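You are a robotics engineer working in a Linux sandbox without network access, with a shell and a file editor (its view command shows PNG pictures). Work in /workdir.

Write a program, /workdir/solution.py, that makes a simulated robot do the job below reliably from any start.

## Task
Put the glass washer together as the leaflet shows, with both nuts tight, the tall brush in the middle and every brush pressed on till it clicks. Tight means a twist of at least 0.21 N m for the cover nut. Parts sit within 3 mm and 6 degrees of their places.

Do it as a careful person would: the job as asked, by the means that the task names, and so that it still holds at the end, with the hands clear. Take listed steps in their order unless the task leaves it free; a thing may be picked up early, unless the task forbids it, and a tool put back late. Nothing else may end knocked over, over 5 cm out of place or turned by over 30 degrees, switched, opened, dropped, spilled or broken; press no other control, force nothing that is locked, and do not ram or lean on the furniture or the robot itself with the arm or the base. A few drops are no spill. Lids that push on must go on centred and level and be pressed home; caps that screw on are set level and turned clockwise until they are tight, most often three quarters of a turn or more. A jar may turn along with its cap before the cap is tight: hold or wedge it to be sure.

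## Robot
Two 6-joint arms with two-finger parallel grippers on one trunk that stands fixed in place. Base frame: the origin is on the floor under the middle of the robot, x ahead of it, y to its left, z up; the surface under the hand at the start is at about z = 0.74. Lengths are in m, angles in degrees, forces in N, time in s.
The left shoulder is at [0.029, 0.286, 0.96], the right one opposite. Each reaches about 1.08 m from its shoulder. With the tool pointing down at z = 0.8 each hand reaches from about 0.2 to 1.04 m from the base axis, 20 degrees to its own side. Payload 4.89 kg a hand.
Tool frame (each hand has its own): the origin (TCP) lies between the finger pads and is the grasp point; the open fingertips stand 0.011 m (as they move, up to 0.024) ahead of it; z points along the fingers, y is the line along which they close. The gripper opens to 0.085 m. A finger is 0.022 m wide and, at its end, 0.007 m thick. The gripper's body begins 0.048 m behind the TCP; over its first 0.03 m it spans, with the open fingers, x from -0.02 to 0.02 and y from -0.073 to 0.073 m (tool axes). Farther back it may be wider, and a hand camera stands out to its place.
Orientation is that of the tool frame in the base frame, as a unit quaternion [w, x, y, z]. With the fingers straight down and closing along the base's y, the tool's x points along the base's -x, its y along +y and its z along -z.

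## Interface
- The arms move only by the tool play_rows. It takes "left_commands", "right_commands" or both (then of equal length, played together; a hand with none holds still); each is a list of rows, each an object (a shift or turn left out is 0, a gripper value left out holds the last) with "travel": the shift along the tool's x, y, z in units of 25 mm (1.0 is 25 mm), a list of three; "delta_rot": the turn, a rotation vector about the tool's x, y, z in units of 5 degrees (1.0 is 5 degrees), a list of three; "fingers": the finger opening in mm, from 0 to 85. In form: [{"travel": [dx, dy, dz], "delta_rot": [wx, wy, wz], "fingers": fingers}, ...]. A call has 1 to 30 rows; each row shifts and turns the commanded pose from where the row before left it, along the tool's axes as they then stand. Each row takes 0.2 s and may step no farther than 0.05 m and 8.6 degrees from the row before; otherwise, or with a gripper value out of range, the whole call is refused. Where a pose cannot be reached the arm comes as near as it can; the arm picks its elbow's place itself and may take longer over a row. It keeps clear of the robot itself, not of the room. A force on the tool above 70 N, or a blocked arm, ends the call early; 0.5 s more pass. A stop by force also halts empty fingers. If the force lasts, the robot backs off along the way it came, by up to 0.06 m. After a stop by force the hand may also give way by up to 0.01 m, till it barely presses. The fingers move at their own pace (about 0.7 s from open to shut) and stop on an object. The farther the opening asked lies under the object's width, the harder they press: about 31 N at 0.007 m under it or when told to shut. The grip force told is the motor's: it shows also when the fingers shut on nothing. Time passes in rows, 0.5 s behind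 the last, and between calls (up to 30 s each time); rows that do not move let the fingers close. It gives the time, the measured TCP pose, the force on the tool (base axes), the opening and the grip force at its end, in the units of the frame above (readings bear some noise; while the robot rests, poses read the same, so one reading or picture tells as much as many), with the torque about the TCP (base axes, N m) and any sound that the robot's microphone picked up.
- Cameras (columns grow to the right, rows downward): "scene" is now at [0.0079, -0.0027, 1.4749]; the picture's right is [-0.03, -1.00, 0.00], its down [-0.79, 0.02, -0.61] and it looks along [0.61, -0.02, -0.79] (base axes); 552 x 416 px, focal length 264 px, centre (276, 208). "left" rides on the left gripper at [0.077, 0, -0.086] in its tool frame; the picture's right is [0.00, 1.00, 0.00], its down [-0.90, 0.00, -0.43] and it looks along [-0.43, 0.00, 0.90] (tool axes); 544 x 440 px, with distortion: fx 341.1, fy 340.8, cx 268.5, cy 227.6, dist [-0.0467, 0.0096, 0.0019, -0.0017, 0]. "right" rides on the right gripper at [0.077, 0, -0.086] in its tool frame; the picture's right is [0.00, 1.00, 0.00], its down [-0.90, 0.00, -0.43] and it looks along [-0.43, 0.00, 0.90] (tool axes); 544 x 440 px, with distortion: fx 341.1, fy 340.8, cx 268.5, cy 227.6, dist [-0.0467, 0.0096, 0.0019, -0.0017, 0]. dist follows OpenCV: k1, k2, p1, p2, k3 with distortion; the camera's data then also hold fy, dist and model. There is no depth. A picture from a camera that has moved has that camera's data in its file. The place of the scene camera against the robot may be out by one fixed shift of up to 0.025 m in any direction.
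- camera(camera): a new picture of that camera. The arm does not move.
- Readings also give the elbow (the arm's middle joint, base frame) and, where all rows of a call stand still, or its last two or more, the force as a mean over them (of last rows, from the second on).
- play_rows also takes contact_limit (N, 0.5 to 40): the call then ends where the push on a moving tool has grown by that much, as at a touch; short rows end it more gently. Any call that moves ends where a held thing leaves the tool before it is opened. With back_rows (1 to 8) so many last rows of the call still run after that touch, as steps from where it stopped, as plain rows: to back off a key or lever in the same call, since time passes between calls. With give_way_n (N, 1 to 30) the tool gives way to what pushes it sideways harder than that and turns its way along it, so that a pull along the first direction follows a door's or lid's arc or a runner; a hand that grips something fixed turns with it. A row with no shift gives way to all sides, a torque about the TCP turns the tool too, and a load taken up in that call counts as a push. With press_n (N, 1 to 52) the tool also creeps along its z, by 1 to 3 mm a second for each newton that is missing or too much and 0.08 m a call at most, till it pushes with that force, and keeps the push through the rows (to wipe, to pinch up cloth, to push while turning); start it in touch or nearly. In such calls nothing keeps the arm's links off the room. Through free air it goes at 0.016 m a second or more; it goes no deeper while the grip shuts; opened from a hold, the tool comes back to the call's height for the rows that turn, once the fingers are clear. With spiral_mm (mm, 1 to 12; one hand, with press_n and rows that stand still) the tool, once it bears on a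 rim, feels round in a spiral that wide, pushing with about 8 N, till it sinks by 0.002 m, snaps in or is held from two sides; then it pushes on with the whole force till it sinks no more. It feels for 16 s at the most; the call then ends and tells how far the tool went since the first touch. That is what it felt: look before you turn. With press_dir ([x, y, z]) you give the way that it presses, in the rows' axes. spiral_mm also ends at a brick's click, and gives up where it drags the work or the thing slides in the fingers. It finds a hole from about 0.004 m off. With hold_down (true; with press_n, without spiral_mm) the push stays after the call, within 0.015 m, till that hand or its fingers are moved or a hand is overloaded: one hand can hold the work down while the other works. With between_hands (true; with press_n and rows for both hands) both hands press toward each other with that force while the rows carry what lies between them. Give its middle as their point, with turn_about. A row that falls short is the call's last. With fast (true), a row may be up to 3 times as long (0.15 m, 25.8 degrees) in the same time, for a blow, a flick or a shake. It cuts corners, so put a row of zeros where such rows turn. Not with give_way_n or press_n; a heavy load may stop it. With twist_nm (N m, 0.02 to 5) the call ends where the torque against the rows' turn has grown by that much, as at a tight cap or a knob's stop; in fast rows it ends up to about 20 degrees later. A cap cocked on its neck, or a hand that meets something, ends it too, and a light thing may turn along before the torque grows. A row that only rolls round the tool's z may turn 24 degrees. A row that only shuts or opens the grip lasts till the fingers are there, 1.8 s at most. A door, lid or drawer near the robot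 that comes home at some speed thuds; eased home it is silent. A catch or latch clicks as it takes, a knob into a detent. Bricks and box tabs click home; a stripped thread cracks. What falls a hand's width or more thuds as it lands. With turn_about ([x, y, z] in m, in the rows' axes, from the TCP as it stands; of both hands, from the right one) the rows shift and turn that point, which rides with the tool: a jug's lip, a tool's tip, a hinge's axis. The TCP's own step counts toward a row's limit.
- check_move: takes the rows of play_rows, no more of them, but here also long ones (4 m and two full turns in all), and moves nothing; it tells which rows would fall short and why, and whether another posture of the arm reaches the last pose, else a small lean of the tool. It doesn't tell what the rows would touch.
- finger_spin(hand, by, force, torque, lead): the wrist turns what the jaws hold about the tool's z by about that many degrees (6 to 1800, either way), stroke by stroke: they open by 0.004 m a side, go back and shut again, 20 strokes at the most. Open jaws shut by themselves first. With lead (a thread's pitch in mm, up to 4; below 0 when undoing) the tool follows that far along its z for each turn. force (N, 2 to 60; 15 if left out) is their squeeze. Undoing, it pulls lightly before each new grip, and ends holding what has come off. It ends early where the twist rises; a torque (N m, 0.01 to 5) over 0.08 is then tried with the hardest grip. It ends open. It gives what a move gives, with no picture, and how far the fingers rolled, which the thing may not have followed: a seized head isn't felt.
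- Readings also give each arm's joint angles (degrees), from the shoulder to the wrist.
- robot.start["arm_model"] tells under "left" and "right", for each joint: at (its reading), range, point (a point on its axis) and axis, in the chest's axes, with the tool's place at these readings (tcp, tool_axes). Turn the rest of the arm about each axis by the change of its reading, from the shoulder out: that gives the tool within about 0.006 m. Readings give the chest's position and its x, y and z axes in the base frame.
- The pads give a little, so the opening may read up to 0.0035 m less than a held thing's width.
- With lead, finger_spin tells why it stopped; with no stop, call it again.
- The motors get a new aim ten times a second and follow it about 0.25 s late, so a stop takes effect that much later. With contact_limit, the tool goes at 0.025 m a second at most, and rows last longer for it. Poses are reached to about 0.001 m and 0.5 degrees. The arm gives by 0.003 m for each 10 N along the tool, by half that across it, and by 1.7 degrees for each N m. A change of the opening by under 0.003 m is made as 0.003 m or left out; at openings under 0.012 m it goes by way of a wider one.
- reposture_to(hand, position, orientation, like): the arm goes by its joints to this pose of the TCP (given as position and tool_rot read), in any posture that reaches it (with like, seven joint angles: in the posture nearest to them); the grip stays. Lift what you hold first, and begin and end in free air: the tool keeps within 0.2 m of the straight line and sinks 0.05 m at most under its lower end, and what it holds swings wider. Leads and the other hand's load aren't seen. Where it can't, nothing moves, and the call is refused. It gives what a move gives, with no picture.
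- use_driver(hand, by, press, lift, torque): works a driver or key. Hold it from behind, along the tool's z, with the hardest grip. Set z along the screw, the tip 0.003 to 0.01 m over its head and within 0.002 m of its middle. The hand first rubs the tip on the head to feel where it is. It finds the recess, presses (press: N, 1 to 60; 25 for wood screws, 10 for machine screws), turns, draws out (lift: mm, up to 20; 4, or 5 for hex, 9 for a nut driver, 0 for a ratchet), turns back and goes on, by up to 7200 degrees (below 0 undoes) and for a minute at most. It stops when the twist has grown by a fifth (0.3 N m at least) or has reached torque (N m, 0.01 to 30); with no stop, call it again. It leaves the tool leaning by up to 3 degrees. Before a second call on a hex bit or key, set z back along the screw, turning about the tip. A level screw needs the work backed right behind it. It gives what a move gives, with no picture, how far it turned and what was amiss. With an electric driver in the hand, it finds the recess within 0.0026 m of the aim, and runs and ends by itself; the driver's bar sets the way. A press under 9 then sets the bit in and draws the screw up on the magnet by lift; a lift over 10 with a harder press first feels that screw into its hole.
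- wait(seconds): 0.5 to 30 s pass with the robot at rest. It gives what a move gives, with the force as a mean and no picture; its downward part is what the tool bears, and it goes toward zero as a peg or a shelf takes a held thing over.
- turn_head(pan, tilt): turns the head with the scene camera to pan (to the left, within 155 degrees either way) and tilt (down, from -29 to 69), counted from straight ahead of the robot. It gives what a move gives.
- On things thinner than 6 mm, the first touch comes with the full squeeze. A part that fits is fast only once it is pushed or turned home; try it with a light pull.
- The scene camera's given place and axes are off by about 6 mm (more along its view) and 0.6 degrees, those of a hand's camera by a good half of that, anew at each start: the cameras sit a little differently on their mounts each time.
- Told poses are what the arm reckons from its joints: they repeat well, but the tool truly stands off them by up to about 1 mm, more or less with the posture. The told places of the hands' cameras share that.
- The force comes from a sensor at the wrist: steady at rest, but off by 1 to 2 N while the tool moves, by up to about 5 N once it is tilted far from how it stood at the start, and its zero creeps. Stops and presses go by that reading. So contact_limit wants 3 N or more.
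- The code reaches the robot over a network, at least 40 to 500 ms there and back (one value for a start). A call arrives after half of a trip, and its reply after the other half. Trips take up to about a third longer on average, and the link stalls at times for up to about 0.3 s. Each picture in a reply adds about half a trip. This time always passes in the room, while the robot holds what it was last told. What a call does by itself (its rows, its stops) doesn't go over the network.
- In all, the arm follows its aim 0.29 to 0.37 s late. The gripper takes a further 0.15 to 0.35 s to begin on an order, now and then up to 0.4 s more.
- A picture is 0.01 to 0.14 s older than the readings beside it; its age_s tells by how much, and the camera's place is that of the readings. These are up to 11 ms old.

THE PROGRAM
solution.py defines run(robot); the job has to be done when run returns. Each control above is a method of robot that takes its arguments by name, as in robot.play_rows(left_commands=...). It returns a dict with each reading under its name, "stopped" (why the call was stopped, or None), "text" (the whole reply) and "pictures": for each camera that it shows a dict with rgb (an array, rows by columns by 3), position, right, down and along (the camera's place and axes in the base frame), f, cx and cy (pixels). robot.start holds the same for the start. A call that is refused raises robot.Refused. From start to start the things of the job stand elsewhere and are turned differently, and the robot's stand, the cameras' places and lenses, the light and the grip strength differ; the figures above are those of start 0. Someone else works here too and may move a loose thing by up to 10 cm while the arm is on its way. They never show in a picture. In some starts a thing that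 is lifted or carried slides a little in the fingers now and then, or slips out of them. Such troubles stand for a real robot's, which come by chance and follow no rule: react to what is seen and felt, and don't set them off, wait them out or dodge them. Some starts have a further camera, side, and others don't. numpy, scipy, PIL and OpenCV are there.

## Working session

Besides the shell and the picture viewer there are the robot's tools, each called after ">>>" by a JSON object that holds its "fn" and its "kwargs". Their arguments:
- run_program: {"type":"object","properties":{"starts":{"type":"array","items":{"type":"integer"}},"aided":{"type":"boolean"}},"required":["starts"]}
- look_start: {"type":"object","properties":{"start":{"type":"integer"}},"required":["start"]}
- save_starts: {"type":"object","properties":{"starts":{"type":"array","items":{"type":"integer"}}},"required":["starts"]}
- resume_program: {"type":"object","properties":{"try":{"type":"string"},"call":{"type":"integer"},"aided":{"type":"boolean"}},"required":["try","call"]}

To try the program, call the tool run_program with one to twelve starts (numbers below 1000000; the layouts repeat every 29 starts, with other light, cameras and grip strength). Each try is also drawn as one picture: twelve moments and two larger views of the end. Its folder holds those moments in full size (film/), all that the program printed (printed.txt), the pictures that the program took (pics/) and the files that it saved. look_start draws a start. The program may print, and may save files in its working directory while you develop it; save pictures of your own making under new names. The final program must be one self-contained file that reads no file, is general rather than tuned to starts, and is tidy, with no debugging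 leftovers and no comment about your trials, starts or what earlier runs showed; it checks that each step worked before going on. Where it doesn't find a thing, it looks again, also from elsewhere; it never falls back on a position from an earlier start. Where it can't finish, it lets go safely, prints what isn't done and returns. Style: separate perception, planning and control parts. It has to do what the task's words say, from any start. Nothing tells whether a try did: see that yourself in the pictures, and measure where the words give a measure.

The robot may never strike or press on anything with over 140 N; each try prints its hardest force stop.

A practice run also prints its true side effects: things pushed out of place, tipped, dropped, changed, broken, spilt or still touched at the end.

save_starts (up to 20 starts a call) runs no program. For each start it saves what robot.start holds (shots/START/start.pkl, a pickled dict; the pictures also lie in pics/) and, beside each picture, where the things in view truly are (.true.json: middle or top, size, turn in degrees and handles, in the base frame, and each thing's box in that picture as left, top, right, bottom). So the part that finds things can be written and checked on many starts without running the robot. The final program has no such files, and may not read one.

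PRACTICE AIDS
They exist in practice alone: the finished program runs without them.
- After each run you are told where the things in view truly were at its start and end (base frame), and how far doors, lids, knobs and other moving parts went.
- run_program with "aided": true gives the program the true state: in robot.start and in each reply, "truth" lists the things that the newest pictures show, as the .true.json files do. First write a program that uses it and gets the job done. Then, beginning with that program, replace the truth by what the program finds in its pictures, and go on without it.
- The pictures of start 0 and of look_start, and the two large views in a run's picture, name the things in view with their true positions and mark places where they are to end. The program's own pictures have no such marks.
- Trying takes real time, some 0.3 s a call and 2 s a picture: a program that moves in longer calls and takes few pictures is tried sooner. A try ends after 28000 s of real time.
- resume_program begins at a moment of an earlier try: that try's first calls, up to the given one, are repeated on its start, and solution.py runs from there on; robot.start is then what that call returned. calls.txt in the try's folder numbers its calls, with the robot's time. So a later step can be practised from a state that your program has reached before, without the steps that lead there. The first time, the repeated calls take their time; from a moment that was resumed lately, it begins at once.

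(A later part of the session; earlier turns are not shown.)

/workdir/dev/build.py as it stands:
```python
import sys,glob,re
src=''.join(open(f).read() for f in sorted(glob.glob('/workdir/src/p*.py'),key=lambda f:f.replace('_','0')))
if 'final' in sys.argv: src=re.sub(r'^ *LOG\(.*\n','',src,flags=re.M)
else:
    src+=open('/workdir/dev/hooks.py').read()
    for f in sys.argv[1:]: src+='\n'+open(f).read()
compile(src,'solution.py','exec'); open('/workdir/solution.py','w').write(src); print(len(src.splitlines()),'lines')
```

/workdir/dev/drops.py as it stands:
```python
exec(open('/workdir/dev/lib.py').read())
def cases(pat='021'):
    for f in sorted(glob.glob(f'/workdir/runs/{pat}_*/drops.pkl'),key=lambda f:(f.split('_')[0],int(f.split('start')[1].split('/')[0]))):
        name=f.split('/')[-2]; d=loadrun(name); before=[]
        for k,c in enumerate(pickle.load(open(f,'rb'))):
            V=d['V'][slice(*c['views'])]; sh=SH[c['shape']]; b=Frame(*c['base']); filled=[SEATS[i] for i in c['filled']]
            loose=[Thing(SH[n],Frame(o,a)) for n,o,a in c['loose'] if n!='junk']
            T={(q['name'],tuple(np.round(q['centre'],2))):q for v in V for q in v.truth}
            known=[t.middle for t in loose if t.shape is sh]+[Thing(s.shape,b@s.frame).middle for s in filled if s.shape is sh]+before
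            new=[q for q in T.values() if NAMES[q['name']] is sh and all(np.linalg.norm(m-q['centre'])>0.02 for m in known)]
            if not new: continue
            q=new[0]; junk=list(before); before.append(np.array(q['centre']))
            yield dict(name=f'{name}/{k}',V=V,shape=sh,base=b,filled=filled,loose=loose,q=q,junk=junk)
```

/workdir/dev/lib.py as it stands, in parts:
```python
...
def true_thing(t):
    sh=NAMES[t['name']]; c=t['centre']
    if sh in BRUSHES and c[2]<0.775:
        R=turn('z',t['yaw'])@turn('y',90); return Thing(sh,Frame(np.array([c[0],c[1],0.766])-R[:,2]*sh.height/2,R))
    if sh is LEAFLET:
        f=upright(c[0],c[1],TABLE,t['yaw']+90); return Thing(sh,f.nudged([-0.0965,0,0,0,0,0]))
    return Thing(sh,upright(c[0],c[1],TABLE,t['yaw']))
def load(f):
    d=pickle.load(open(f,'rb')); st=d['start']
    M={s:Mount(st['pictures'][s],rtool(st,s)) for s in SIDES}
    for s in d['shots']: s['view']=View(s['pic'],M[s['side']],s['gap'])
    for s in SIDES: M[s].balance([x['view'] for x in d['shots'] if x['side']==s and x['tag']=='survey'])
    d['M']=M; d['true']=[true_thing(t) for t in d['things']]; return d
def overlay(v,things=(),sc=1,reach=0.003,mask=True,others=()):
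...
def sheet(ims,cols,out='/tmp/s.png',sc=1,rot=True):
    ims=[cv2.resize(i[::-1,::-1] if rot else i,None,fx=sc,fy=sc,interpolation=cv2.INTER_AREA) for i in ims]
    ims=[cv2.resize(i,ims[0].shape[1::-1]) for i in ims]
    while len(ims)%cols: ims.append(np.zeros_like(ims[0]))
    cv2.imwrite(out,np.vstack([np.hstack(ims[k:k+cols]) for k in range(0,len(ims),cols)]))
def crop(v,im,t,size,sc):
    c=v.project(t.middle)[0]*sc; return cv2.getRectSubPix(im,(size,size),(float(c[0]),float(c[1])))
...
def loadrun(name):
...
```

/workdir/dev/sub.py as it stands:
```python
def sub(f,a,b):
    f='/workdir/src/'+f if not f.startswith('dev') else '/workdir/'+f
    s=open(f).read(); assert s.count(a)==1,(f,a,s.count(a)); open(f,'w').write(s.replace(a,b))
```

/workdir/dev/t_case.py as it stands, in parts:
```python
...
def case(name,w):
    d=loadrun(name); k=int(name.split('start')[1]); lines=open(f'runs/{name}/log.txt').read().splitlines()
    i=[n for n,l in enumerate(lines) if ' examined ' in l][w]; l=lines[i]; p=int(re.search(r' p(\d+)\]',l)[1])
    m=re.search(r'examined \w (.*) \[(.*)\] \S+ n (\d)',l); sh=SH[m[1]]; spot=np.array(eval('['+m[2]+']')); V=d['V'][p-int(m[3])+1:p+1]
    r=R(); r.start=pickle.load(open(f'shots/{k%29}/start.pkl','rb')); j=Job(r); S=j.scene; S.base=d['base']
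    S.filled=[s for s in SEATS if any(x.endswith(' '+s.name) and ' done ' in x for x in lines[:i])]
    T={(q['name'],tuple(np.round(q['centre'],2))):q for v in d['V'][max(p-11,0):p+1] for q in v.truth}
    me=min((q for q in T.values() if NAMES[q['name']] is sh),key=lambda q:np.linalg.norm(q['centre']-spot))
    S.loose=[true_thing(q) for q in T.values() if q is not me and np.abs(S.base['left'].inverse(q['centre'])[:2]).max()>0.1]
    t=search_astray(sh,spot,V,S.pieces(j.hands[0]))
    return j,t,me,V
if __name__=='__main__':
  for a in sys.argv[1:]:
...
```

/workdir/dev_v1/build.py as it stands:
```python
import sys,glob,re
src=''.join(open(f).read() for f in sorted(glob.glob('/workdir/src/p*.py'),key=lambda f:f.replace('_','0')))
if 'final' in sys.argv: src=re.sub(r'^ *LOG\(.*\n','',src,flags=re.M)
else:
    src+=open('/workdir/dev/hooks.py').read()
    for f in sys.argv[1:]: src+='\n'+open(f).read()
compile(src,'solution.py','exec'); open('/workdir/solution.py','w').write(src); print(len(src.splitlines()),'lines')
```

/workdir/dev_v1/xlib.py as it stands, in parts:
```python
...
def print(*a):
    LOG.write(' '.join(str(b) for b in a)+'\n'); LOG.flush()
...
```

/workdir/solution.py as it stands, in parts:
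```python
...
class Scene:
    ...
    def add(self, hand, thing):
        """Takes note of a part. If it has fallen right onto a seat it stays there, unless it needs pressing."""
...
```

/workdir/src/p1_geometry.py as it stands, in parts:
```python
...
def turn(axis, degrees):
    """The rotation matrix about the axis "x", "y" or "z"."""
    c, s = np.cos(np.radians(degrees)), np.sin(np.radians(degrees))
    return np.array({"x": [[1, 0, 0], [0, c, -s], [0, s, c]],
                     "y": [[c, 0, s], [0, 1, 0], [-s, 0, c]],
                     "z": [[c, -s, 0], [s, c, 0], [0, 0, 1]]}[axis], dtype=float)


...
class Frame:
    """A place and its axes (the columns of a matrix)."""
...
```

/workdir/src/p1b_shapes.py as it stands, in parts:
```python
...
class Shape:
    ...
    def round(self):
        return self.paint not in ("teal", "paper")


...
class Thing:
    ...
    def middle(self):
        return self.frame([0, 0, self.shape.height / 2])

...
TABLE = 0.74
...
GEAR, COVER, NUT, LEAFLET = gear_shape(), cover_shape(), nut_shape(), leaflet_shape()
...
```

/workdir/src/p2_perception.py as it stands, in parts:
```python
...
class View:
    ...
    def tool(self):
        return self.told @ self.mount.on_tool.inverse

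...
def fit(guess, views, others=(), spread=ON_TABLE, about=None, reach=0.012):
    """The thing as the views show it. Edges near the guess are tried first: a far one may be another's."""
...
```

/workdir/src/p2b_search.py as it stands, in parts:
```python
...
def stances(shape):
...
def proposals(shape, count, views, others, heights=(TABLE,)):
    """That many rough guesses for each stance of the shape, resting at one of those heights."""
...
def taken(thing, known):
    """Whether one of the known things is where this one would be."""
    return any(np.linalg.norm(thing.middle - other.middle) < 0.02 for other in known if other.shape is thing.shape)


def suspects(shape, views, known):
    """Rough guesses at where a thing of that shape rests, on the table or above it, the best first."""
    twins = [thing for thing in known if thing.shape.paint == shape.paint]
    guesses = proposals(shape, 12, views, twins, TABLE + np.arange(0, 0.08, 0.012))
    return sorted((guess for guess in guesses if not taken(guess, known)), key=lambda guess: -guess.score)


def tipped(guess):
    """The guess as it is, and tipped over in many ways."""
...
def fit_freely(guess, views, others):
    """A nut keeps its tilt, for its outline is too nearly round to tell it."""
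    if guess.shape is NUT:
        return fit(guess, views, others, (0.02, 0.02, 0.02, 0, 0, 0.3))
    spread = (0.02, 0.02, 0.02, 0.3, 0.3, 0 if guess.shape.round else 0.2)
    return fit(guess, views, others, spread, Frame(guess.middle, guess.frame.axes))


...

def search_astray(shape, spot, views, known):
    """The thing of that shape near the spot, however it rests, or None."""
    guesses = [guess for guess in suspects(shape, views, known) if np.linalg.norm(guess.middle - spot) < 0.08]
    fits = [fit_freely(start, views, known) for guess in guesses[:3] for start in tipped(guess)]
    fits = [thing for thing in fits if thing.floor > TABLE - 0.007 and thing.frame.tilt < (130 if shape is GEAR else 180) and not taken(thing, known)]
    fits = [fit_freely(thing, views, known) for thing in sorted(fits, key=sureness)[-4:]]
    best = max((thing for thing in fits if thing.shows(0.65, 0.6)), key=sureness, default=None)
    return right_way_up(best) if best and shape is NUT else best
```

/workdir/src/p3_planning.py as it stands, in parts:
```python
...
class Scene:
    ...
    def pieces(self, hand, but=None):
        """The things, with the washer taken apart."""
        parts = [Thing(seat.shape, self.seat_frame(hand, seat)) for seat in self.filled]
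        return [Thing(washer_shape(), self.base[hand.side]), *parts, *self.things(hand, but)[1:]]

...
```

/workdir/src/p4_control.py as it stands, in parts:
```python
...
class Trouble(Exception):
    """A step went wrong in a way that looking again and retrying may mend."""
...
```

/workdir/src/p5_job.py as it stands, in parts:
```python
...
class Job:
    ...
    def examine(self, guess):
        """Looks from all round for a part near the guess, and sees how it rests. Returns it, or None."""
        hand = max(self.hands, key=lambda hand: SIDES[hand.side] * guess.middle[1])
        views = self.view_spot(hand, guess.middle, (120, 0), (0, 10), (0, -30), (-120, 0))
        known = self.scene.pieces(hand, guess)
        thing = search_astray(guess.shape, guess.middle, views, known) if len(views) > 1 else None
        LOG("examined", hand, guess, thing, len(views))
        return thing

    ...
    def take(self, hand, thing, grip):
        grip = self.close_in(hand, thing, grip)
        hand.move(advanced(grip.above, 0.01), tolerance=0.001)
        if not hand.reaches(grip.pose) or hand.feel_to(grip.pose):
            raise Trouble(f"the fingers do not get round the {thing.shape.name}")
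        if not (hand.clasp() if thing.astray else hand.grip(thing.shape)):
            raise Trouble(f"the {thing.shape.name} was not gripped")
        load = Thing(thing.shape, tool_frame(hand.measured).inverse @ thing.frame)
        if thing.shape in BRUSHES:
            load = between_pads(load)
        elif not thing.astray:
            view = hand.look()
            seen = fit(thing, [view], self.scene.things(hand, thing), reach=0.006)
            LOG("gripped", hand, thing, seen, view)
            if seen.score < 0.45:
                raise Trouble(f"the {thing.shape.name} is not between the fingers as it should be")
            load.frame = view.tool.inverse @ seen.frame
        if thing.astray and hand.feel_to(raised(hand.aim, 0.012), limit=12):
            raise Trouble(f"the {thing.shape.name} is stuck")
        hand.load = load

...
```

```bash
cd /workdir; for s in 12 14 17 19; do echo == $s; grep -B4 -m1 'refused' runs/023_start$s/log.txt | cut -c1-420; done; echo; grep -E ' pre | gripped|TROUBLE|examined' runs/023_start20/log.txt | tail -22 | cut -c1-220
```

```text
== 12
[153 c112 p33] stock missing {} l(0.72,0.02)0.96/1.7 w(0.54,-0.16)0.96/13.0 c(0.48,0.06)0.85/7.7 s(0.64,0.22)0.89/2.5 s(0.38,0.28)0.89/1.4 s(0.42,-0.55)0.88/0.7 s(0.49,-0.39)0.73/3.9 t(0.55,-0.56)0.77/1.4 g(0.56,-0.47)0.99/3.4 g(0.36,-0.40)0.99/3.3 g(0.75,-0.29)0.95/5.6 g(0.28,0.16)0.96/2.9 g(0.28,0.02)0.94/2.3 n(0.64,0.02)0.99/8.9 n(0.60,-0.33)0.88/11.1
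[181 c115 p34] pre R gear [0.365, -0.396, 0.769] moved [0.  0.5] sc 0.96/1.00 ang [ 0. -0.  0.] op 40 TRUE d=[ 1. -1.  0.] tilt 0
[188 c120 p35] gripped R [-0.3  1.1 36.9] ax [ -0.1  -0.2 -57.3] sc 0.89/0.63 gap 17.5 TRUE d=[ 1.  -1.5  0. ] tilt 0
[193 c122 p35]   ! stopped in row 5 (right hand): the held thing left the tool; the commanded pose is now the measured one | heard None  ['right_commands']
[193 c122 p35] TROUBLE the robot refused a call: row 1 steps farther than a row can; nothing moved
== 14
[1130 c681 p171] pre R nut [0.728, -0.148, 0.748] moved [ 0.3 -0.4] sc 1.00/1.00 ang [ 0. -0.  0.] op 46 TRUE d=[-0.1  1.1  0.5] tilt 0
[1136 c686 p172] gripped R [ 0.2 -0.2 26.3] ax [ -0.2  -0.  -57.3] sc 1.00/0.50 gap 27.5 TRUE d=[-0.5  1.1  0.5] tilt 1
[1137 c687 p172]   route right 0.5s [0.73, -0.15, 0.79, -0.12] [[0.73, -0.15, 0.79, -0.12], [0.67, 0.23, 0.82, -0.04], [0.49, 0.13, 0.83, 0.0], [0.49, 0.13, 0.83, 0.0]] 
[1142 c688 p172]   ! stopped in row 18 (right hand): the held thing left the tool; the commanded pose is now the measured one | heard None  ['right_commands']
[1142 c688 p172] TROUBLE the robot refused a call: row 1 steps farther than a row can; nothing moved
== 17
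[1303 c633 p145] pre L short brush [0.648, 0.427, 0.766] moved [-0.9  0.6] sc 0.86/0.71 ang [-39.  -0.   0.] op 72 TRUE d=[-0.2 -0.8  0. ] tilt 90
[1322 c644 p146] held L [44.5 -0.   2.6] ax [-57.3   0.1  -1.5] d [-0.1 -0.   0.3] sc 0.86/0.24 gap 51.7 TRUE d=[-0.  -1.6 -0.9] tilt 45 at [0.62, 0.21, 0.82, -90.0, 44.89, -0.01]
[1336 c651 p146]   route right 0.7s [0.62, 0.18, 0.85, 0.4] [[0.62, 0.18, 0.85, 0.4], [0.8, 0.19, 0.88, 0.25], [0.5, 0.19, 0.93, 0.0], [0.5, 0.19, 0.93, 0.0]] 
[1340 c652 p146]   ! stopped in row 14 (right hand): the held thing left the tool; the commanded pose is now the measured one | heard None  ['right_commands']
[1340 c652 p146] TROUBLE the robot refused a call: row 1 steps farther than a row can; nothing moved
== 19
[205 c133 p35] washer R [-0.9  0.9] 0.15 sc 0.97/1.00
[216 c138 p36] pre L gear [0.482, 0.464, 0.769] moved [ 0.7 -0.2] sc 0.95/0.98 ang [ 0. -0.  0.] op 40 TRUE d=[-0.2 -0.5  0. ] tilt 0
[221 c143 p37] gripped L [-0.   0.4 37.2] ax [  0.2   0.3 -57.3] sc 0.89/0.64 gap 17.9 TRUE d=[-0.3 -0.7  0. ] tilt 0
[226 c145 p37]   ! stopped in row 5 (left hand): the held thing left the tool; the commanded pose is now the measured one | heard None  ['left_commands']
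[226 c145 p37] TROUBLE the robot refused a call: row 1 steps farther than a row can; nothing moved

[1699 c998 p253] gripped L [-4.8 -0.7 27.6] ax [  9.7   0.1 -56.5] sc 0.00/0.25 gap 28.3 TRUE d=[-0.7  1.1  0.5] tilt 1
[1699 c998 p253] TROUBLE the nut is not between the fingers as it should be
[1775 c1047 p267] examined L nut [0.355, 0.096, 0.748] 0.93 n 4 moved [0.  0.7 0.7] sc 0.98/2.79 tilt 0 floor 0.7 astray 0 TRUE d=[-0.2  0.5 -0.2] tilt 0
[1792 c1053 p269] pre L nut [0.355, 0.097, 0.748] moved [0.1 1.2] sc 1.00/0.60 ang [-195.   -0.    0.] op 46 TRUE d=[-0.3  0.   0.5] tilt 0
[1798 c1058 p270] gripped L [ 0.1  0.3 26.8] ax [  0.1   0.  -57.3] sc 0.00/0.25 gap 28.3 TRUE d=[-0.3  0.   0.5] tilt 1
[1798 c1058 p270] TROUBLE the nut is not between the fingers as it should be
[1865 c1101 p282] examined L nut [0.355, 0.096, 0.748] 1.00 n 4 moved [0.2 0.7 1. ] sc 0.98/2.74 tilt 0 floor 1.0 astray 0 TRUE d=[-0.2  0.  -0.5] tilt 0
[1882 c1107 p284] pre L nut [0.355, 0.097, 0.748] moved [0.4 1. ] sc 1.00/0.45 ang [-195.   10.    0.] op 46 TRUE d=[-0.5 -0.3  0.5] tilt 0
[1888 c1112 p285] gripped L [ 5.3  0.5 27.7] ax [ -9.9  -0.3 -56.4] sc 0.00/0.25 gap 28.3 TRUE d=[ 0.5 -0.3  0.5] tilt 1
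[1888 c1112 p285] TROUBLE the nut is not between the fingers as it should be
[1986 c1179 p305] examined L nut [0.356, 0.097, 0.748] 0.91 n 4 moved [-0.2  0.2  0.8] sc 1.00/2.74 tilt 0 floor 0.8 astray 0 TRUE d=[ 0.5 -0.3 -0.3] tilt 0
[2005 c1185 p307] pre L nut [0.355, 0.097, 0.748] moved [-0.2  0.1] sc 0.93/0.70 ang [-15.  -0.   0.] op 46 TRUE d=[ 0.6 -0.2  0.5] tilt 0
[2013 c1190 p308] gripped L [ 0.6  0.  26.3] ax [  0.3  -0.1 -57.3] sc 0.00/0.25 gap 28.3 TRUE d=[ 0.6 -0.2  0.5] tilt 1
[2013 c1190 p308] TROUBLE the nut is not between the fingers as it should be
[2087 c1239 p322] examined L nut [0.355, 0.096, 0.748] 0.95 n 4 moved [0.1 0.7 0.5] sc 0.98/2.79 tilt 0 floor 0.5 astray 0 TRUE d=[ 0.6  0.3 -0. ] tilt 0
[2106 c1245 p324] pre L nut [0.356, 0.096, 0.748] moved [0.5 0.3] sc 1.00/0.70 ang [-15. -10.   0.] op 46 TRUE d=[0.2 0.7 0.5] tilt 0
[2114 c1250 p325] gripped L [-4.6 -0.2 27.8] ax [  9.9   0.2 -56.4] sc 0.00/0.25 gap 28.3 TRUE d=[-0.8 -0.3  0.5] tilt 1
[2114 c1250 p325] TROUBLE the nut is not between the fingers as it should be
[2178 c1293 p337] examined L nut [0.355, 0.096, 0.748] 1.00 n 4 moved [0.4 0.7 0.6] sc 0.98/2.74 tilt 0 floor 0.6 astray 0 TRUE d=[-0.4 -0.6 -0.1] tilt 0
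[2203 c1301 p339] pre R nut [0.355, 0.096, 0.748] moved [0.3 0.3] sc 1.00/0.65 ang [165.  -0.   0.] op 46 TRUE d=[-0.3 -0.2  0.5] tilt 0
[2209 c1306 p340] gripped R [-0.6 -0.3 26.6] ax [ -0.4   0.1 -57.3] sc 0.00/0.25 gap 28.3 TRUE d=[-0.3 -0.2  0.5] tilt 0
[2209 c1306 p340] TROUBLE the nut is not between the fingers as it should be
```

```bash
cd /workdir; sed -n '/p121\]/,/p260\]/p' runs/023_start16/log.txt | cut -c1-260 | head -60
```

```text
[579 c438 p121] gripped L [ 0.1  0.2 37.2] ax [  0.1  -0.1 -57.3] sc 0.96/0.63 gap 17.5 TRUE d=[ 0.4 -0.   0. ] tilt 0
[590 c442 p121] TROUBLE INJECTED drop of gear, 1 rows before the end
[713 c553 p155] stock missing {'gear': 1} l(0.81,0.12)0.98/0.9 c(0.67,0.23)0.99/4.0 w(0.60,0.00)0.96/4.0 s(0.68,-0.16)0.95/2.5 s(0.66,-0.37)0.94/2.1 t(0.84,-0.18)0.96/1.4 s(0.50,0.47)0.91/1.7 s(0.68,0.39)0.88/2.0 g(0.46,-0.36)1.00/2.9 g(0.39,0.02)1.00/2.0 n(0.
[737 c567 p159] examined L gear [0.644, 0.054, 0.805] 0.54 n 4 None
[747 c572 p160] examined R gear [0.916, -0.054, 0.841] 0.50 n 1 None
[756 c577 p161] examined L gear [0.944, 0.206, 0.769] 0.42 n 1 None
[759 c580 p162] washer L [ 0.1 -0.4] -0.02 sc 0.84/0.96
[768 c585 p163] pre R gear [0.461, -0.36, 0.769] moved [0.5 0.3] sc 0.91/1.00 ang [ 0. -0.  0.] op 40 TRUE d=[-0.3 -0.4  0. ] tilt 0
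[774 c590 p164] gripped R [-0.7  0.6 36.6] ax [  0.1  -0.3 -57.3] sc 0.86/0.65 gap 17.5 TRUE d=[-0.5 -1.   0. ] tilt 0
[781 c594 p165] held R [-0.2  0.5 35.5] ax [  0.1  -0.3 -57.3] d [ 0.5 -0.1 -1. ] sc 0.93/0.64 gap 17.5 TRUE d=[ 0.6 -0.9 -0.7] tilt 0 at [0.55, -0.04, 0.83, 15.02, -0.07, -0.29]
[781 c594 p165] base R [2.  0.2] 0.05 sc 0.94/0.46
[784 c596 p165] touch R [0.2 0.1 7.5] [ 0.1  0.3 -0. ] F [1.2 0.2 0.1]  the force on the tool changed by as much
[785 c597 p165] push R [0.4 0.1 2.4] [0.1 0.4 0.2] F [1.5 1.9 1.3]  
[786 c598 p165] touch R [0.1 0.3 0.3] [ 0.1  0.4 -0. ] F [0.7 0.3 1.1]  the force on the tool changed by as much
[792 c603 p166] washer R [0.1 0.2] -0.01 sc 0.85/0.96
[792 c603 p166] part R [ 0.3 -0.2 -1.3] sc 0.98/1.00
[792 c603 p166] done R gear 5
[801 c608 p167] pre L gear [0.386, 0.022, 0.769] moved [0.3 0.2] sc 0.93/0.98 ang [ 0. -0.  0.] op 40 TRUE d=[ 0.  -0.4  0. ] tilt 0
[807 c613 p168] gripped L [ 0.4  0.1 36.8] ax [ -0.1  -0.1 -57.3] sc 0.96/0.63 gap 17.5 TRUE d=[ 0.4 -0.3  0. ] tilt 0
[808 c614 p168]   route left 3.1s [0.39, 0.02, 0.8, 0.0] [[0.39, 0.02, 0.85, 0.0], [0.56, 0.22, 0.85, 8.47], [0.66, 0.04, 0.85, 15.0], [0.66, 0.04, 0.83, 15.0]] 
[819 c618 p168]   ! stopped in row 1 (left hand): the force on the tool passed its limit at 90 N (the readings are from after the stop); the commanded pose is now the measured one | heard None  ['left_commands']
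[819 c618 p168] TROUBLE the left hand did not get there: stopped in row 1 (left hand): the force on the tool passed its limit at 90 N (the readings are from after the stop); the commanded pose is now the measured one
[820 c619 p168]   route left 0.4s [0.66, 0.04, 0.9, 14.95] [[0.66, 0.04, 0.9, 14.95], [0.7, 0.15, 0.88, 14.95], [0.5, 0.15, 0.84, 14.95], [0.5, 0.15, 0.84, 14.95]] 
[953 c733 p202] stock missing {'gear': 1} l(0.81,0.12)0.98/0.9 c(0.67,0.23)0.99/4.0 w(0.60,0.00)0.96/4.0 s(0.68,-0.16)0.96/2.5 s(0.66,-0.37)0.95/2.1 t(0.84,-0.18)0.96/1.4 s(0.50,0.47)0.92/1.7 s(0.68,0.39)0.87/2.0 g(0.50,0.15)0.97/5.2 n(0.75,0.01)1.00/3.6 n(0.7
[975 c747 p206] examined L gear [0.498, 0.15, 0.769] 0.97 n 4 moved [ 0.1  0.  -0.4] sc 0.99/4.00 tilt 0 floor -0.6 astray 0 TRUE d=[ 0.9 -0.1  0.4] tilt 0
[1000 c760 p210] examined L gear [0.656, 0.042, 0.805] 0.63 n 4 None
[1010 c765 p211] examined R gear [0.916, -0.054, 0.841] 0.53 n 1 None
[1019 c770 p212] examined L gear [0.86, 0.246, 0.793] 0.48 n 1 None
[1022 c773 p213] washer L [ 0.3 -0.3] -0.01 sc 0.83/0.96
[1025 c776 p214] pre L gear [0.498, 0.15, 0.769] moved [ 0.2 -0.1] sc 0.93/1.00 ang [ 0. -0.  0.] op 40 TRUE d=[0.8 0.1 0. ] tilt 0
[1031 c781 p215] gripped L [ 0.1  0.1 36.8] ax [ -0.2  -0.4 -57.3] sc 0.93/0.63 gap 17.5 TRUE d=[0.7 0.  0. ] tilt 0
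[1032 c782 p215]   route left 2.0s [0.5, 0.15, 0.8, 0.0] [[0.5, 0.15, 0.83, 0.0], [0.76, 0.22, 0.83, 8.58], [0.66, 0.04, 0.83, 15.0], [0.66, 0.04, 0.83, 15.0]] 
[1041 c785 p215] TROUBLE INJECTED drop of gear, 6 rows before the end
[1173 c896 p249] stock missing {'gear': 2} l(0.81,0.12)0.98/0.9 c(0.67,0.23)0.90/5.4 w(0.60,0.00)0.88/5.5 s(0.68,-0.16)0.94/2.9 s(0.66,-0.37)0.94/3.3 t(0.84,-0.18)0.96/1.9 s(0.50,0.47)0.90/2.3 s(0.68,0.39)0.87/3.4 n(0.79,-0.33)1.00/3.0 n(0.75,0.01)0.98/4.7
[1195 c910 p253] examined L gear [0.724, 0.158, 0.769] 0.89 n 4 moved [-0.9  0.4  4.9] sc 0.99/4.00 tilt 0 floor 4.7 astray 1 TRUE d=[ 0.9 -0.4  0.1] tilt 0
[1204 c913 p253]   ! check right hand would fall short: row 10, 11, 12, 13 (row 10: the arm would meet the robot's body; short by 0.004 m and 0.0 degrees; no clear posture reaches the last pose from here; it does with the tool turned by [10.0, 11.
[1204 c914 p253]   ! check right hand would fall short: row 11, 12, 13, 14, 15 (row 11: the arm would meet the robot's body; short by 0.004 m and 0.0 degrees; no clear posture reaches the last pose from here; it does with the tool turned by [10.0,
[1204 c915 p253]   ! check right hand would fall short: row 12, 13, 14, 15, 16, 17, 18, 19 (row 12: the arm would meet the robot's body; short by 0.012 m and 0.0 degrees; no clear posture reaches the last pose from here; it does with the tool turn
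[1204 c915 p253]   route right 1.0s [0.4, -0.62, 1.1, 0.0] None [0.1, -0.59, 0.96, 0.0, 10.0, 0.0]
[1204 c916 p253]   ! check right hand would fall short: row 15, 16 (row 15: the arm would meet the robot's body; short by 0.025 m and 0.0 degrees; no clear posture reaches the last pose from here; it does with the tool turned by [0.0, 15.0, 0.0] d
[1204 c916 p253]   route right 0.0s [0.4, -0.62, 1.1, 0.0] None [0.07, -0.59, 0.99, 0.0, 10.0, 0.0]
[1213 c922 p255] examined R gear [0.156, -0.59, 0.817] 0.59 n 2 None
[1238 c936 p259] examined L gear [0.656, 0.038, 0.805] 0.57 n 4 None
[1238 c936 p259] examined L gear [1.048, 0.214, 0.769] 0.56 n 0 None
[1243 c939 p260] pre L gear [0.723, 0.158, 0.774] moved [-0.  0.] sc 1.00/1.00 ang [-0. -0. -0.] op 40 TRUE d=[ 0.9 -0.4  0.1] tilt 0
```

```bash
cd /workdir; cat > /tmp/v.py <<'E'
exec(open('/workdir/dev/lib.py').read())
d=loadrun('023_start20'); V=d['V']
ims=[]
for p in (269,270,308,340):
    v=V[p]; q=min((q for q in v.truth if q['name']=='cover nut'),key=lambda q:abs(q['centre'][2]-0.749)); t=true_thing(q)
    ims.append(crop(v,overlay(v,[t],2),t,440,2)); print(p,q['centre'],v.gap, fit(t,[v],reach=0.006).score, fit(t,[v],reach=0.006).seen)
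d=loadrun('023_start16'); V=d['V']
for p in (156,157,158,159,207,208,209,210):
    v=V[p]; qs=[q for q in v.truth if q['name']=='brush gear' and q['centre'][2]>0.795]; print(p,qs and (qs[0]['centre'],qs[0]['tilt']))
    t=Thing(GEAR,Frame([0.63,0.04,0.76])); ims.append(crop(v,overlay(v,[],2),t,440,2))
sheet(ims,4,rot=False,sc=0.8)
E
python /tmp/v.py
```

```text
269 [0.355, 0.097, 0.749] 0.0461 0.65 1.0
270 [0.355, 0.097, 0.749] 0.0283 0.0 0.5
308 [0.356, 0.097, 0.749] 0.0283 1.0 0.5
340 [0.355, 0.096, 0.749] 0.0283 0.0 0.5
156 ([0.634, 0.059, 0.801], 28)
157 ([0.634, 0.059, 0.801], 28)
158 ([0.634, 0.059, 0.801], 28)
159 ([0.634, 0.059, 0.801], 28)
207 ([0.648, 0.027, 0.802], 34)
208 ([0.648, 0.027, 0.802], 34)
209 ([0.648, 0.027, 0.802], 34)
210 ([0.648, 0.027, 0.802], 34)
```

View /tmp/s.png

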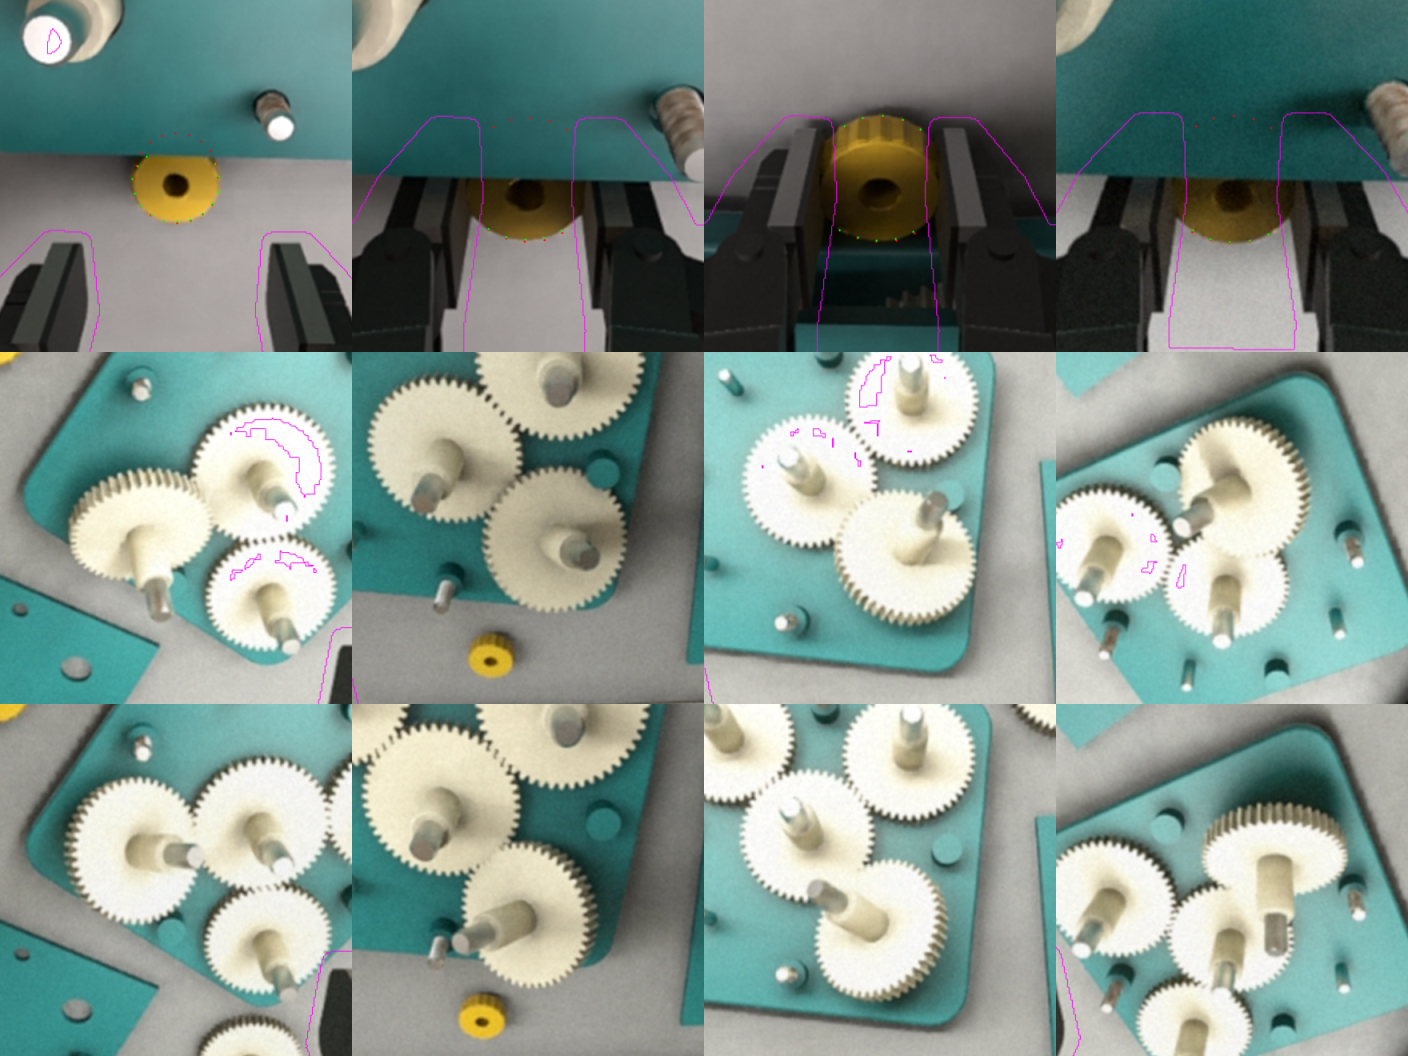

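```bash
cd /workdir; cat > /tmp/g.py <<'E'
import sys; sys.argv=['x']
exec(open('/workdir/dev/t_case.py').read().replace("__name__=='__main__'","False"))
lines=[l for l in open('runs/023_start16/log.txt') if ' examined ' in l]
idx=[i for i,l in enumerate(lines) if 'n 4 None' in l]
for w in idx:
    j,t,me,V=case('023_start16',w); S=j.scene; known=S.pieces(j.hands[0])
    spot=np.array(me['centre'])
    g=[x for x in suspects(GEAR,V,known) if np.linalg.norm(x.middle-spot)<0.08]
    print(w,me['centre'],me['tilt'],t,[(x.middle.round(3).tolist(),round(x.score,2)) for x in g[:3]])
    fits=[fit_freely(s,V,known) for x in g[:3] for s in tipped(x)]
    for f in sorted(fits,key=sureness)[-3:]: print('    sc %.2f/%.2f tilt %.0f'%(f.score,f.seen,f.frame.tilt),((f.middle-spot)*1000).round(),taken(f,known))
    best=[]
    for yaw in range(0,360,20):
        R=turn('z',yaw)@turn('y',me['tilt']); th=Thing(GEAR,Frame(spot-R[:,2]*0.029,R)); best.append(fit_freely(th,V,known))
    f=max(best,key=sureness); print('  from truth sc %.2f/%.2f tilt %.0f'%(f.score,f.seen,f.frame.tilt),((f.middle-spot)*1000).round(),f.frame([0,0,0.01]).round(3))
E
timeout 570 python /tmp/g.py
```

```text
3 [0.634, 0.059, 0.801] 28 None []
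  from truth sc 0.90/4.00 tilt 28 [-0.  1. -0.] [0.641 0.054 0.784]Traceback (most recent call last):
  File "/tmp/g.py", line 6, in <module>
    j,t,me,V=case('023_start16',w); S=j.scene; known=S.pieces(j.hands[0])
             ~~~~^^^^^^^^^^^^^^^^^
  File "<string>", line 8, in case
TypeError: 'numpy.ndarray' object is not callable
```

```bash
cd /workdir; sed -i 's/R=turn/Q=turn/; s/spot-R\[:,2\]\*0.029,R)/spot-Q[:,2]*0.029,Q)/' /tmp/g.py; sed -i 's/^    fits=\[fit_freely(s/    print([(x.middle.round(2).tolist(),round(float(x.score),2)) for x in proposals(GEAR,30,V,[k for k in known if k.shape is GEAR],TABLE+np.arange(0,0.08,0.012))][:14]); print([k.middle.round(3).tolist() for k in known if k.shape is GEAR])\n&/' /tmp/g.py; timeout 570 python /tmp/g.py | cut -c1-700
```

```text
3 [0.634, 0.059, 0.801] 28 None []
[([1.09, -0.07, 0.77], 0.46), ([0.83, 0.13, 0.77], 0.45), ([1.09, -0.13, 0.77], 0.45), ([1.06, -0.07, 0.78], 0.45), ([1.06, -0.12, 0.78], 0.45), ([1.04, -0.11, 0.79], 0.45), ([1.04, -0.06, 0.79], 0.44), ([1.01, -0.1, 0.8], 0.44), ([0.98, -0.09, 0.82], 0.43), ([1.01, -0.06, 0.8], 0.43), ([0.56, 0.05, 0.79], 0.42), ([0.96, -0.08, 0.83], 0.42), ([0.93, -0.07, 0.84], 0.41), ([0.6, -0.0, 0.77], 0.41)]
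[[0.601, -0.001, 0.789], [0.557, 0.054, 0.789], [0.386, 0.022, 0.769], [0.461, -0.36, 0.769]]
  from truth sc 0.90/4.00 tilt 28 [-0.  1. -0.] [0.641 0.054 0.784]
7 [0.648, 0.027, 0.802] 34 None []
[([1.08, -0.07, 0.77], 0.5), ([0.5, 0.15, 0.77], 0.49), ([1.06, -0.07, 0.78], 0.48), ([1.03, -0.05, 0.79], 0.47), ([1.01, -0.1, 0.8], 0.47), ([1.04, -0.11, 0.79], 0.46), ([0.98, -0.09, 0.82], 0.46), ([1.0, -0.05, 0.8], 0.46), ([0.96, -0.08, 0.83], 0.46), ([0.93, -0.07, 0.84], 0.44), ([1.06, -0.11, 0.78], 0.44), ([0.98, -0.04, 0.82], 0.43), ([1.09, -0.13, 0.77], 0.43), ([0.56, 0.05, 0.79], 0.42)]
[[0.601, -0.001, 0.789], [0.557, 0.054, 0.789], [0.547, -0.045, 0.789], [0.499, 0.15, 0.769]]
  from truth sc 0.87/4.00 tilt 34 [-0.  0. -0.] [0.653 0.036 0.786]
12 [0.648, 0.027, 0.802] 34 None []
[([1.08, -0.06, 0.77], 0.57), ([1.06, -0.06, 0.78], 0.56), ([1.03, -0.06, 0.79], 0.54), ([1.0, -0.05, 0.8], 0.5), ([0.72, 0.16, 0.77], 0.49), ([1.01, -0.09, 0.8], 0.47), ([0.98, -0.09, 0.82], 0.47), ([1.04, -0.1, 0.79], 0.47), ([0.96, -0.08, 0.83], 0.46), ([0.98, -0.05, 0.82], 0.46), ([0.93, -0.07, 0.84], 0.45), ([0.82, 0.12, 0.77], 0.43), ([0.56, 0.05, 0.79], 0.42), ([0.55, -0.05, 0.79], 0.42)]
[[0.601, -0.001, 0.789], [0.557, 0.054, 0.789], [0.547, -0.045, 0.789], [0.724, 0.158, 0.769]]
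  from truth sc 0.87/4.00 tilt 34 [-0.  0.  0.] [0.653 0.037 0.787]
16 [0.648, 0.027, 0.802] 34 None []
[([0.53, 0.18, 0.77], 0.48), ([1.01, -0.1, 0.8], 0.47), ([1.04, -0.1, 0.79], 0.47), ([1.06, -0.11, 0.78], 0.47), ([1.08, -0.05, 0.77], 0.47), ([0.98, -0.09, 0.82], 0.47), ([1.06, -0.05, 0.78], 0.47), ([1.09, -0.12, 0.77], 0.46), ([0.96, -0.08, 0.83], 0.46), ([0.93, -0.07, 0.84], 0.44), ([0.82, 0.13, 0.77], 0.44), ([1.03, -0.05, 0.79], 0.43), ([0.56, 0.05, 0.79], 0.42), ([0.55, -0.05, 0.79], 0.42)]
[[0.601, -0.001, 0.789], [0.557, 0.054, 0.789], [0.547, -0.045, 0.789], [0.531, 0.18, 0.769]]
  from truth sc 0.88/4.00 tilt 34 [-0.  0.  0.] [0.653 0.036 0.786]
19 [0.667, 0.019, 0.801] 28 None []
[([1.08, -0.05, 0.77], 0.5), ([1.06, -0.05, 0.78], 0.49), ([1.03, -0.05, 0.79], 0.49), ([0.5, 0.15, 0.77], 0.47), ([1.0, -0.04, 0.8], 0.46), ([0.96, -0.08, 0.83], 0.46), ([1.08, 0.15, 0.78], 0.46), ([1.0, -0.09, 0.8], 0.46), ([0.98, -0.09, 0.82], 0.45), ([0.93, -0.07, 0.84], 0.45), ([0.98, -0.04, 0.82], 0.45), ([1.06, -0.11, 0.78], 0.45), ([1.03, -0.1, 0.79], 0.45), ([1.08, -0.12, 0.77], 0.44)]
[[0.601, -0.001, 0.789], [0.557, 0.054, 0.789], [0.547, -0.045, 0.789], [0.501, 0.15, 0.769]]
  from truth sc 0.92/4.00 tilt 28 [-0.  0. -1.] [0.664 0.028 0.783]
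24 [0.652, 0.009, 0.8] 26 None []
[([1.06, -0.09, 0.77], 0.56), ([1.04, -0.09, 0.78], 0.56), ([0.99, -0.08, 0.8], 0.55), ([1.01, -0.08, 0.79], 0.54), ([0.96, -0.07, 0.82], 0.54), ([0.94, -0.07, 0.83], 0.52), ([0.91, -0.07, 0.84], 0.5), ([1.15, -0.11, 0.77], 0.49), ([0.83, 0.13, 0.77], 0.49), ([1.12, -0.11, 0.78], 0.46), ([0.54, -0.05, 0.77], 0.43), ([0.56, 0.05, 0.77], 0.43), ([0.61, 0.01, 0.83], 0.4), ([0.64, 0.01, 0.8], 0.39)]
[[0.601, -0.001, 0.789], [0.557, 0.054, 0.789], [0.547, -0.045, 0.789], [0.775, -0.059, 0.769]]
  from truth sc 0.88/4.00 tilt 26 [-1.  0.  0.] [0.643 0.009 0.783]
27 [0.647, 0.016, 0.801] 20 None []
[([1.07, -0.05, 0.78], 0.48), ([1.1, -0.05, 0.77], 0.48), ([0.83, 0.12, 0.77], 0.47), ([0.77, -0.09, 0.77], 0.47), ([1.07, -0.1, 0.78], 0.47), ([1.04, -0.05, 0.79], 0.46), ([1.04, -0.09, 0.79], 0.46), ([1.1, -0.11, 0.77], 0.46), ([1.02, -0.09, 0.8], 0.45), ([0.99, -0.08, 0.82], 0.45), ([1.02, -0.05, 0.8], 0.45), ([0.94, -0.06, 0.84], 0.44), ([0.96, -0.07, 0.83], 0.43), ([0.99, -0.04, 0.82], 0.43)]
[[0.601, -0.001, 0.789], [0.557, 0.054, 0.789], [0.547, -0.045, 0.789], [0.77, -0.091, 0.769]]
  from truth sc 0.77/4.00 tilt 21 [ 1. -1. -1.] [0.645 0.009 0.783]
```

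```bash
cd /workdir; cp -r src src_v4; cat > /tmp/e.py <<'E'
exec(open('/workdir/dev/sub.py').read())
sub('p2b_search.py','''    twins = [thing for thing in known if thing.shape.paint == shape.paint]
    guesses = proposals(shape, 12, views, twins, TABLE + np.arange(0, 0.08, 0.012))
''','''    lookalikes = [thing for thing in known if thing.shape.paint in (shape.paint, "paper")]
    guesses = proposals(shape, 30, views, lookalikes, TABLE + np.arange(0, 0.08, 0.012))
''')
sub('p2b_search.py','''def search_astray(shape, spot, views, known):
    """The thing of that shape near the spot, however it rests, or None."""
    guesses = [guess for guess in suspects(shape, views, known) if np.linalg.norm(guess.middle - spot) < 0.08]
    fits = [fit_freely(start, views, known) for guess in guesses[:3] for start in tipped(guess)]
    fits = [thing for thing in fits if thing.floor > TABLE - 0.007 and thing.frame.tilt < (130 if shape is GEAR else 180) and not taken(thing, known)]
    fits = [fit_freely(thing, views, known) for thing in sorted(fits, key=sureness)[-4:]]
''','''def possible(thing, known):
    """Nothing sinks into the table or into its like, and a gear does not rest on its shaft alone."""
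    balanced = thing.shape is GEAR and thing.frame.tilt > 130
    return thing.floor > TABLE - 0.007 and not balanced and not taken(thing, known)


def search_astray(hint, views, known):
    """The thing like the hint and near it, however it rests, or None."""
    shape = hint.shape
    guesses = [guess for guess in suspects(shape, views, known) if np.linalg.norm(guess.middle - hint.middle) < 0.08]
    fits = [fit_freely(start, views, known) for guess in [hint, *guesses[:3]] for start in tipped(guess)]
    fits = sorted((thing for thing in fits if possible(thing, known)), key=sureness)
    fits = [fit_freely(thing, views, known) for thing in fits[-4:]]
''')
sub('p5_job.py','search_astray(guess.shape, guess.middle, views, known)','search_astray(guess, views, known)')
sub('p5_job.py','''            if seen.score < 0.45:
                raise Trouble(f"the {thing.shape.name} is not between the fingers as it should be")
            load.frame = view.tool.inverse @ seen.frame
''','''            if seen.score > 0.45:
                load.frame = view.tool.inverse @ seen.frame
            elif seen.seen > 0.35:
                raise Trouble(f"the {thing.shape.name} is not between the fingers as it should be")
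''')
sub('dev/t_case.py','t=search_astray(sh,spot,V,S.pieces(j.hands[0]))','st=next(stances(sh)); hint=Thing(sh,Frame(spot-st.frame.axes[:,2]*sh.height/2,st.frame.axes)); t=search_astray(hint,V,S.pieces(j.hands[0]))')
E
python /tmp/e.py; cat dev/t_astray.py; timeout 560 python dev/t_case.py 023_start16:3 023_start16:7 023_start16:24 023_start16:27
```

```text
exec(open('/workdir/dev/drops.py').read())
for c in cases(sys.argv[1]):
    if len(sys.argv)>2 and not any(a in c['name']+' '+c['shape'].name for a in sys.argv[2:]): continue
    q=c['q']; p=np.array(q['centre']); sh=c['shape']; V=c['V']
    known=[*c['loose'],Thing(BASE,c['base']),*(Thing(s.shape,c['base']@s.frame) for s in c['filled'])]
    t0=time.time(); S=[s for s in suspects(sh,V[:8],known) if all(np.linalg.norm(s.middle-j)>0.03 for j in c['junk'])]; t1=time.time()
    rank=[k for k,s in enumerate(S) if np.linalg.norm(s.middle-p)<0.05]
    def sees(v):
        px=v.project(p)[0]; return v.sample(v.hidden,px[None],1)[0]==0
    close=[v for v in V[8:] if sees(v)]
    if len(close)<3: close=sorted((v for v in V if sees(v) and (not close or v.mount is close[0].mount)),key=lambda v:v.project(p)[1])[:4]
    t=search_astray(sh,S[rank[0]].middle if rank else p,close,known)
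    print(c['name'][4:],sh.name,'tilt',q['tilt'],'| rank',rank[:1],[round(float(s.score),2) for s in S[:3]],'n',len(close),'|',t and 'sc %.2f/%.1f tilt %.0f floor %.1f astray %d err %s'%(t.score,t.seen,t.frame.tilt,(t.floor-TABLE)*1000,t.astray,((t.middle-p)*1000).round(1)),'%.0f+%.0fs'%(t1-t0,time.time()-t1),flush=True)
023_start16:3 ('gear', 'sc 0.90/4.0 tilt 28 true 28', array([-0. ,  0.8, -0.3]))
    ('left', array([  0.631,   0.062,   0.808,   3.407,  21.201, -18.056]), 0.04, 'room 16.3', 's 37') 0s
023_start16:7 ('gear', 'sc 0.87/4.0 tilt 34 true 34', array([-0.1,  0.1, -0.1]))
    ('left', array([ 0.646,  0.023,  0.809, 25.036, 27.64 , 19.988]), 0.04, 'room 9.3', 's 37') 5s
023_start16:24 ('gear', 'sc 0.87/4.0 tilt 26 true 26', array([-0.8,  0.3,  0. ]))
    ('left', array([  0.655,   0.009,   0.807, -76.367,  -5.985, -25.708]), 0.04, 'room 8.9', 's 37') 6s
023_start16:27 ('gear', 'sc 0.80/3.0 tilt 20 true 20', array([ 0.4, -0.8, -0.7]))
    ('left', array([  0.649,   0.018,   0.808, -73.15 ,  14.718, -14.25 ]), 0.04, 'room 9.3', 's 37') 6s
```

```bash
cd /workdir; sed -i 's/t=search_astray(sh,S\[rank\[0\]\].middle if rank else p,close,known)/t=search_astray(S[rank[0]] if rank else Thing(sh,Frame(p-UP*sh.height\/2)),close,known)/' dev/t_astray.py; timeout 575 python dev/t_astray.py 021
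```

```text
start0/0 nut tilt 0 | rank [0] [0.9, 0.38, 0.37] n 3 | sc 0.98/2.6 tilt 0 floor 0.8 astray 0 err [0.4 0.9 0.3] 1+3s
start1/0 nut tilt 180 | rank [0] [0.88, 0.41, 0.37] n 3 | sc 1.00/2.8 tilt 180 floor -0.2 astray 1 err [-1.2  0.8  0.3] 1+4s
start2/0 nut tilt 0 | rank [0] [0.94, 0.37, 0.36] n 4 | sc 0.97/3.8 tilt 0 floor 1.7 astray 0 err [ 0.4 -1.1  1.2] 1+3s
start2/1 nut tilt 180 | rank [0] [0.88, 0.41, 0.39] n 3 | sc 1.00/2.6 tilt 180 floor 0.4 astray 1 err [ 1.5 -1.5  0.9] 1+4s
start3/0 gear tilt 24 | rank [0] [0.72] n 3 | sc 0.93/3.0 tilt 23 floor -0.2 astray 1 err [ 0.5 -1.1  0.7] 1+5s
start4/0 cover tilt 9 | rank [0] [0.69, 0.69, 0.33] n 3 | sc 0.86/1.5 tilt 9 floor 0.1 astray 1 err [ 0.6  1.7 -0.5] 1+5s
start5/0 nut tilt 180 | rank [0] [0.91, 0.37, 0.37] n 3 | sc 1.00/2.5 tilt 180 floor -0.2 astray 1 err [-0.4  0.3  0.3] 1+3s
start5/1 nut tilt 180 | rank [0] [0.87, 0.38, 0.37] n 4 | sc 0.97/4.0 tilt 180 floor 36.4 astray 1 err [ 0.2  0.5 -0.1] 1+3s
start6/0 gear tilt 11 | rank [0] [0.86, 0.42, 0.3] n 3 | sc 0.95/3.0 tilt 11 floor 19.6 astray 1 err [-0.3  1.  -0.2] 1+4s
start7/0 gear tilt 21 | rank [0] [0.77, 0.41, 0.4] n 3 | sc 0.91/2.8 tilt 21 floor -0.5 astray 1 err [0.4 0.  0.5] 1+4s
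start7/1 gear tilt 11 | rank [0] [0.83, 0.37, 0.36] n 4 | sc 0.93/3.0 tilt 12 floor 18.1 astray 1 err [ 0.6  0.6 -0.9] 1+5s
start7/2 gear tilt 21 | rank [0] [0.69, 0.43, 0.31] n 4 | sc 0.92/4.0 tilt 20 floor 18.8 astray 1 err [ 0.7  0.3 -0.4] 1+9s
start8/0 nut tilt 0 | rank [0] [0.93, 0.37, 0.35] n 4 | sc 1.00/4.0 tilt 0 floor 45.1 astray 1 err [ 0.5 -0.3  0.6] 1+3s
start9/0 nut tilt 0 | rank [0] [0.87, 0.37, 0.35] n 4 | sc 0.96/2.5 tilt 0 floor 0.7 astray 0 err [0.2 0.3 0.2] 1+3s
start10/0 nut tilt 0 | rank [0] [0.94, 0.37, 0.36] n 4 | sc 0.93/3.3 tilt 0 floor 1.6 astray 0 err [ 0.2 -0.1  1.1] 1+5s
start10/1 nut tilt 180 | rank [0] [0.9, 0.37, 0.36] n 4 | sc 0.95/4.0 tilt 180 floor 37.5 astray 1 err [ 0.9 -0.4  1. ] 1+4s
start11/0 gear tilt 0 | rank [0] [0.9, 0.33] n 4 | sc 0.95/3.1 tilt 1 floor -0.6 astray 0 err [ 0.6 -0.4 -0.2] 1+6s
start11/1 gear tilt 26 | rank [0] [0.76, 0.33] n 3 | sc 0.93/2.6 tilt 26 floor -1.5 astray 1 err [-0.9  1.  -0.6] 1+5s
start11/2 gear tilt 121 | rank [0] [0.64, 0.34] n 4 | sc 0.93/2.1 tilt 120 floor -2.6 astray 1 err [-1.3  0.4  1.6] 1+5s
start11/3 gear tilt 0 | rank [0] [0.8, 0.64, 0.33] n 4 | sc 0.94/3.8 tilt 1 floor 19.1 astray 1 err [-0.9  1.2 -0.6] 1+6s
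```

```bash
cd /workdir; python dev/build.py final; awk 'length>120{print FILENAME":"FNR": "length}' src/*.py; python -m pyflakes solution.py 2>&1 | head -3; cat > dev/unused.py <<'E'
import ast,re,collections
s=open('/workdir/solution.py').read(); t=ast.parse(s)
C=collections.Counter(re.findall(r'[A-Za-z_]\w*',s))
names=set()
for n in ast.walk(t):
    if isinstance(n,(ast.FunctionDef,ast.ClassDef)): names.add(n.name)
    if isinstance(n,ast.Name) and isinstance(n.ctx,ast.Store): names.add(n.id)
    if isinstance(n,ast.Attribute) and isinstance(n.ctx,ast.Store): names.add(n.attr)
    if isinstance(n,ast.alias): names.add(n.asname or n.name)
print('once',[n for n in names if C[n]<2])
for f in ast.walk(t):
    if isinstance(f,ast.FunctionDef):
        st={n.id for n in ast.walk(f) if isinstance(n,ast.Name) and isinstance(n.ctx,ast.Store)}|{a.arg for a in f.args.args}
        ld={n.id for n in ast.walk(f) if isinstance(n,ast.Name) and isinstance(n.ctx,ast.Load)}
        if st-ld-{'_','self'}: print(f.name,st-ld-{'_','self'})
E
python dev/unused.py
```

```text
1867 lines
src/p3_planning.py:241: 122
src/p3_planning.py:372: 121
src/p3_planning.py:386: 129
src/p4_control.py:174: 125
python3.13: No module named pyflakes
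once ['run', '__call__', '__matmul__', '__post_init__']
side_grips {'handling'}
```

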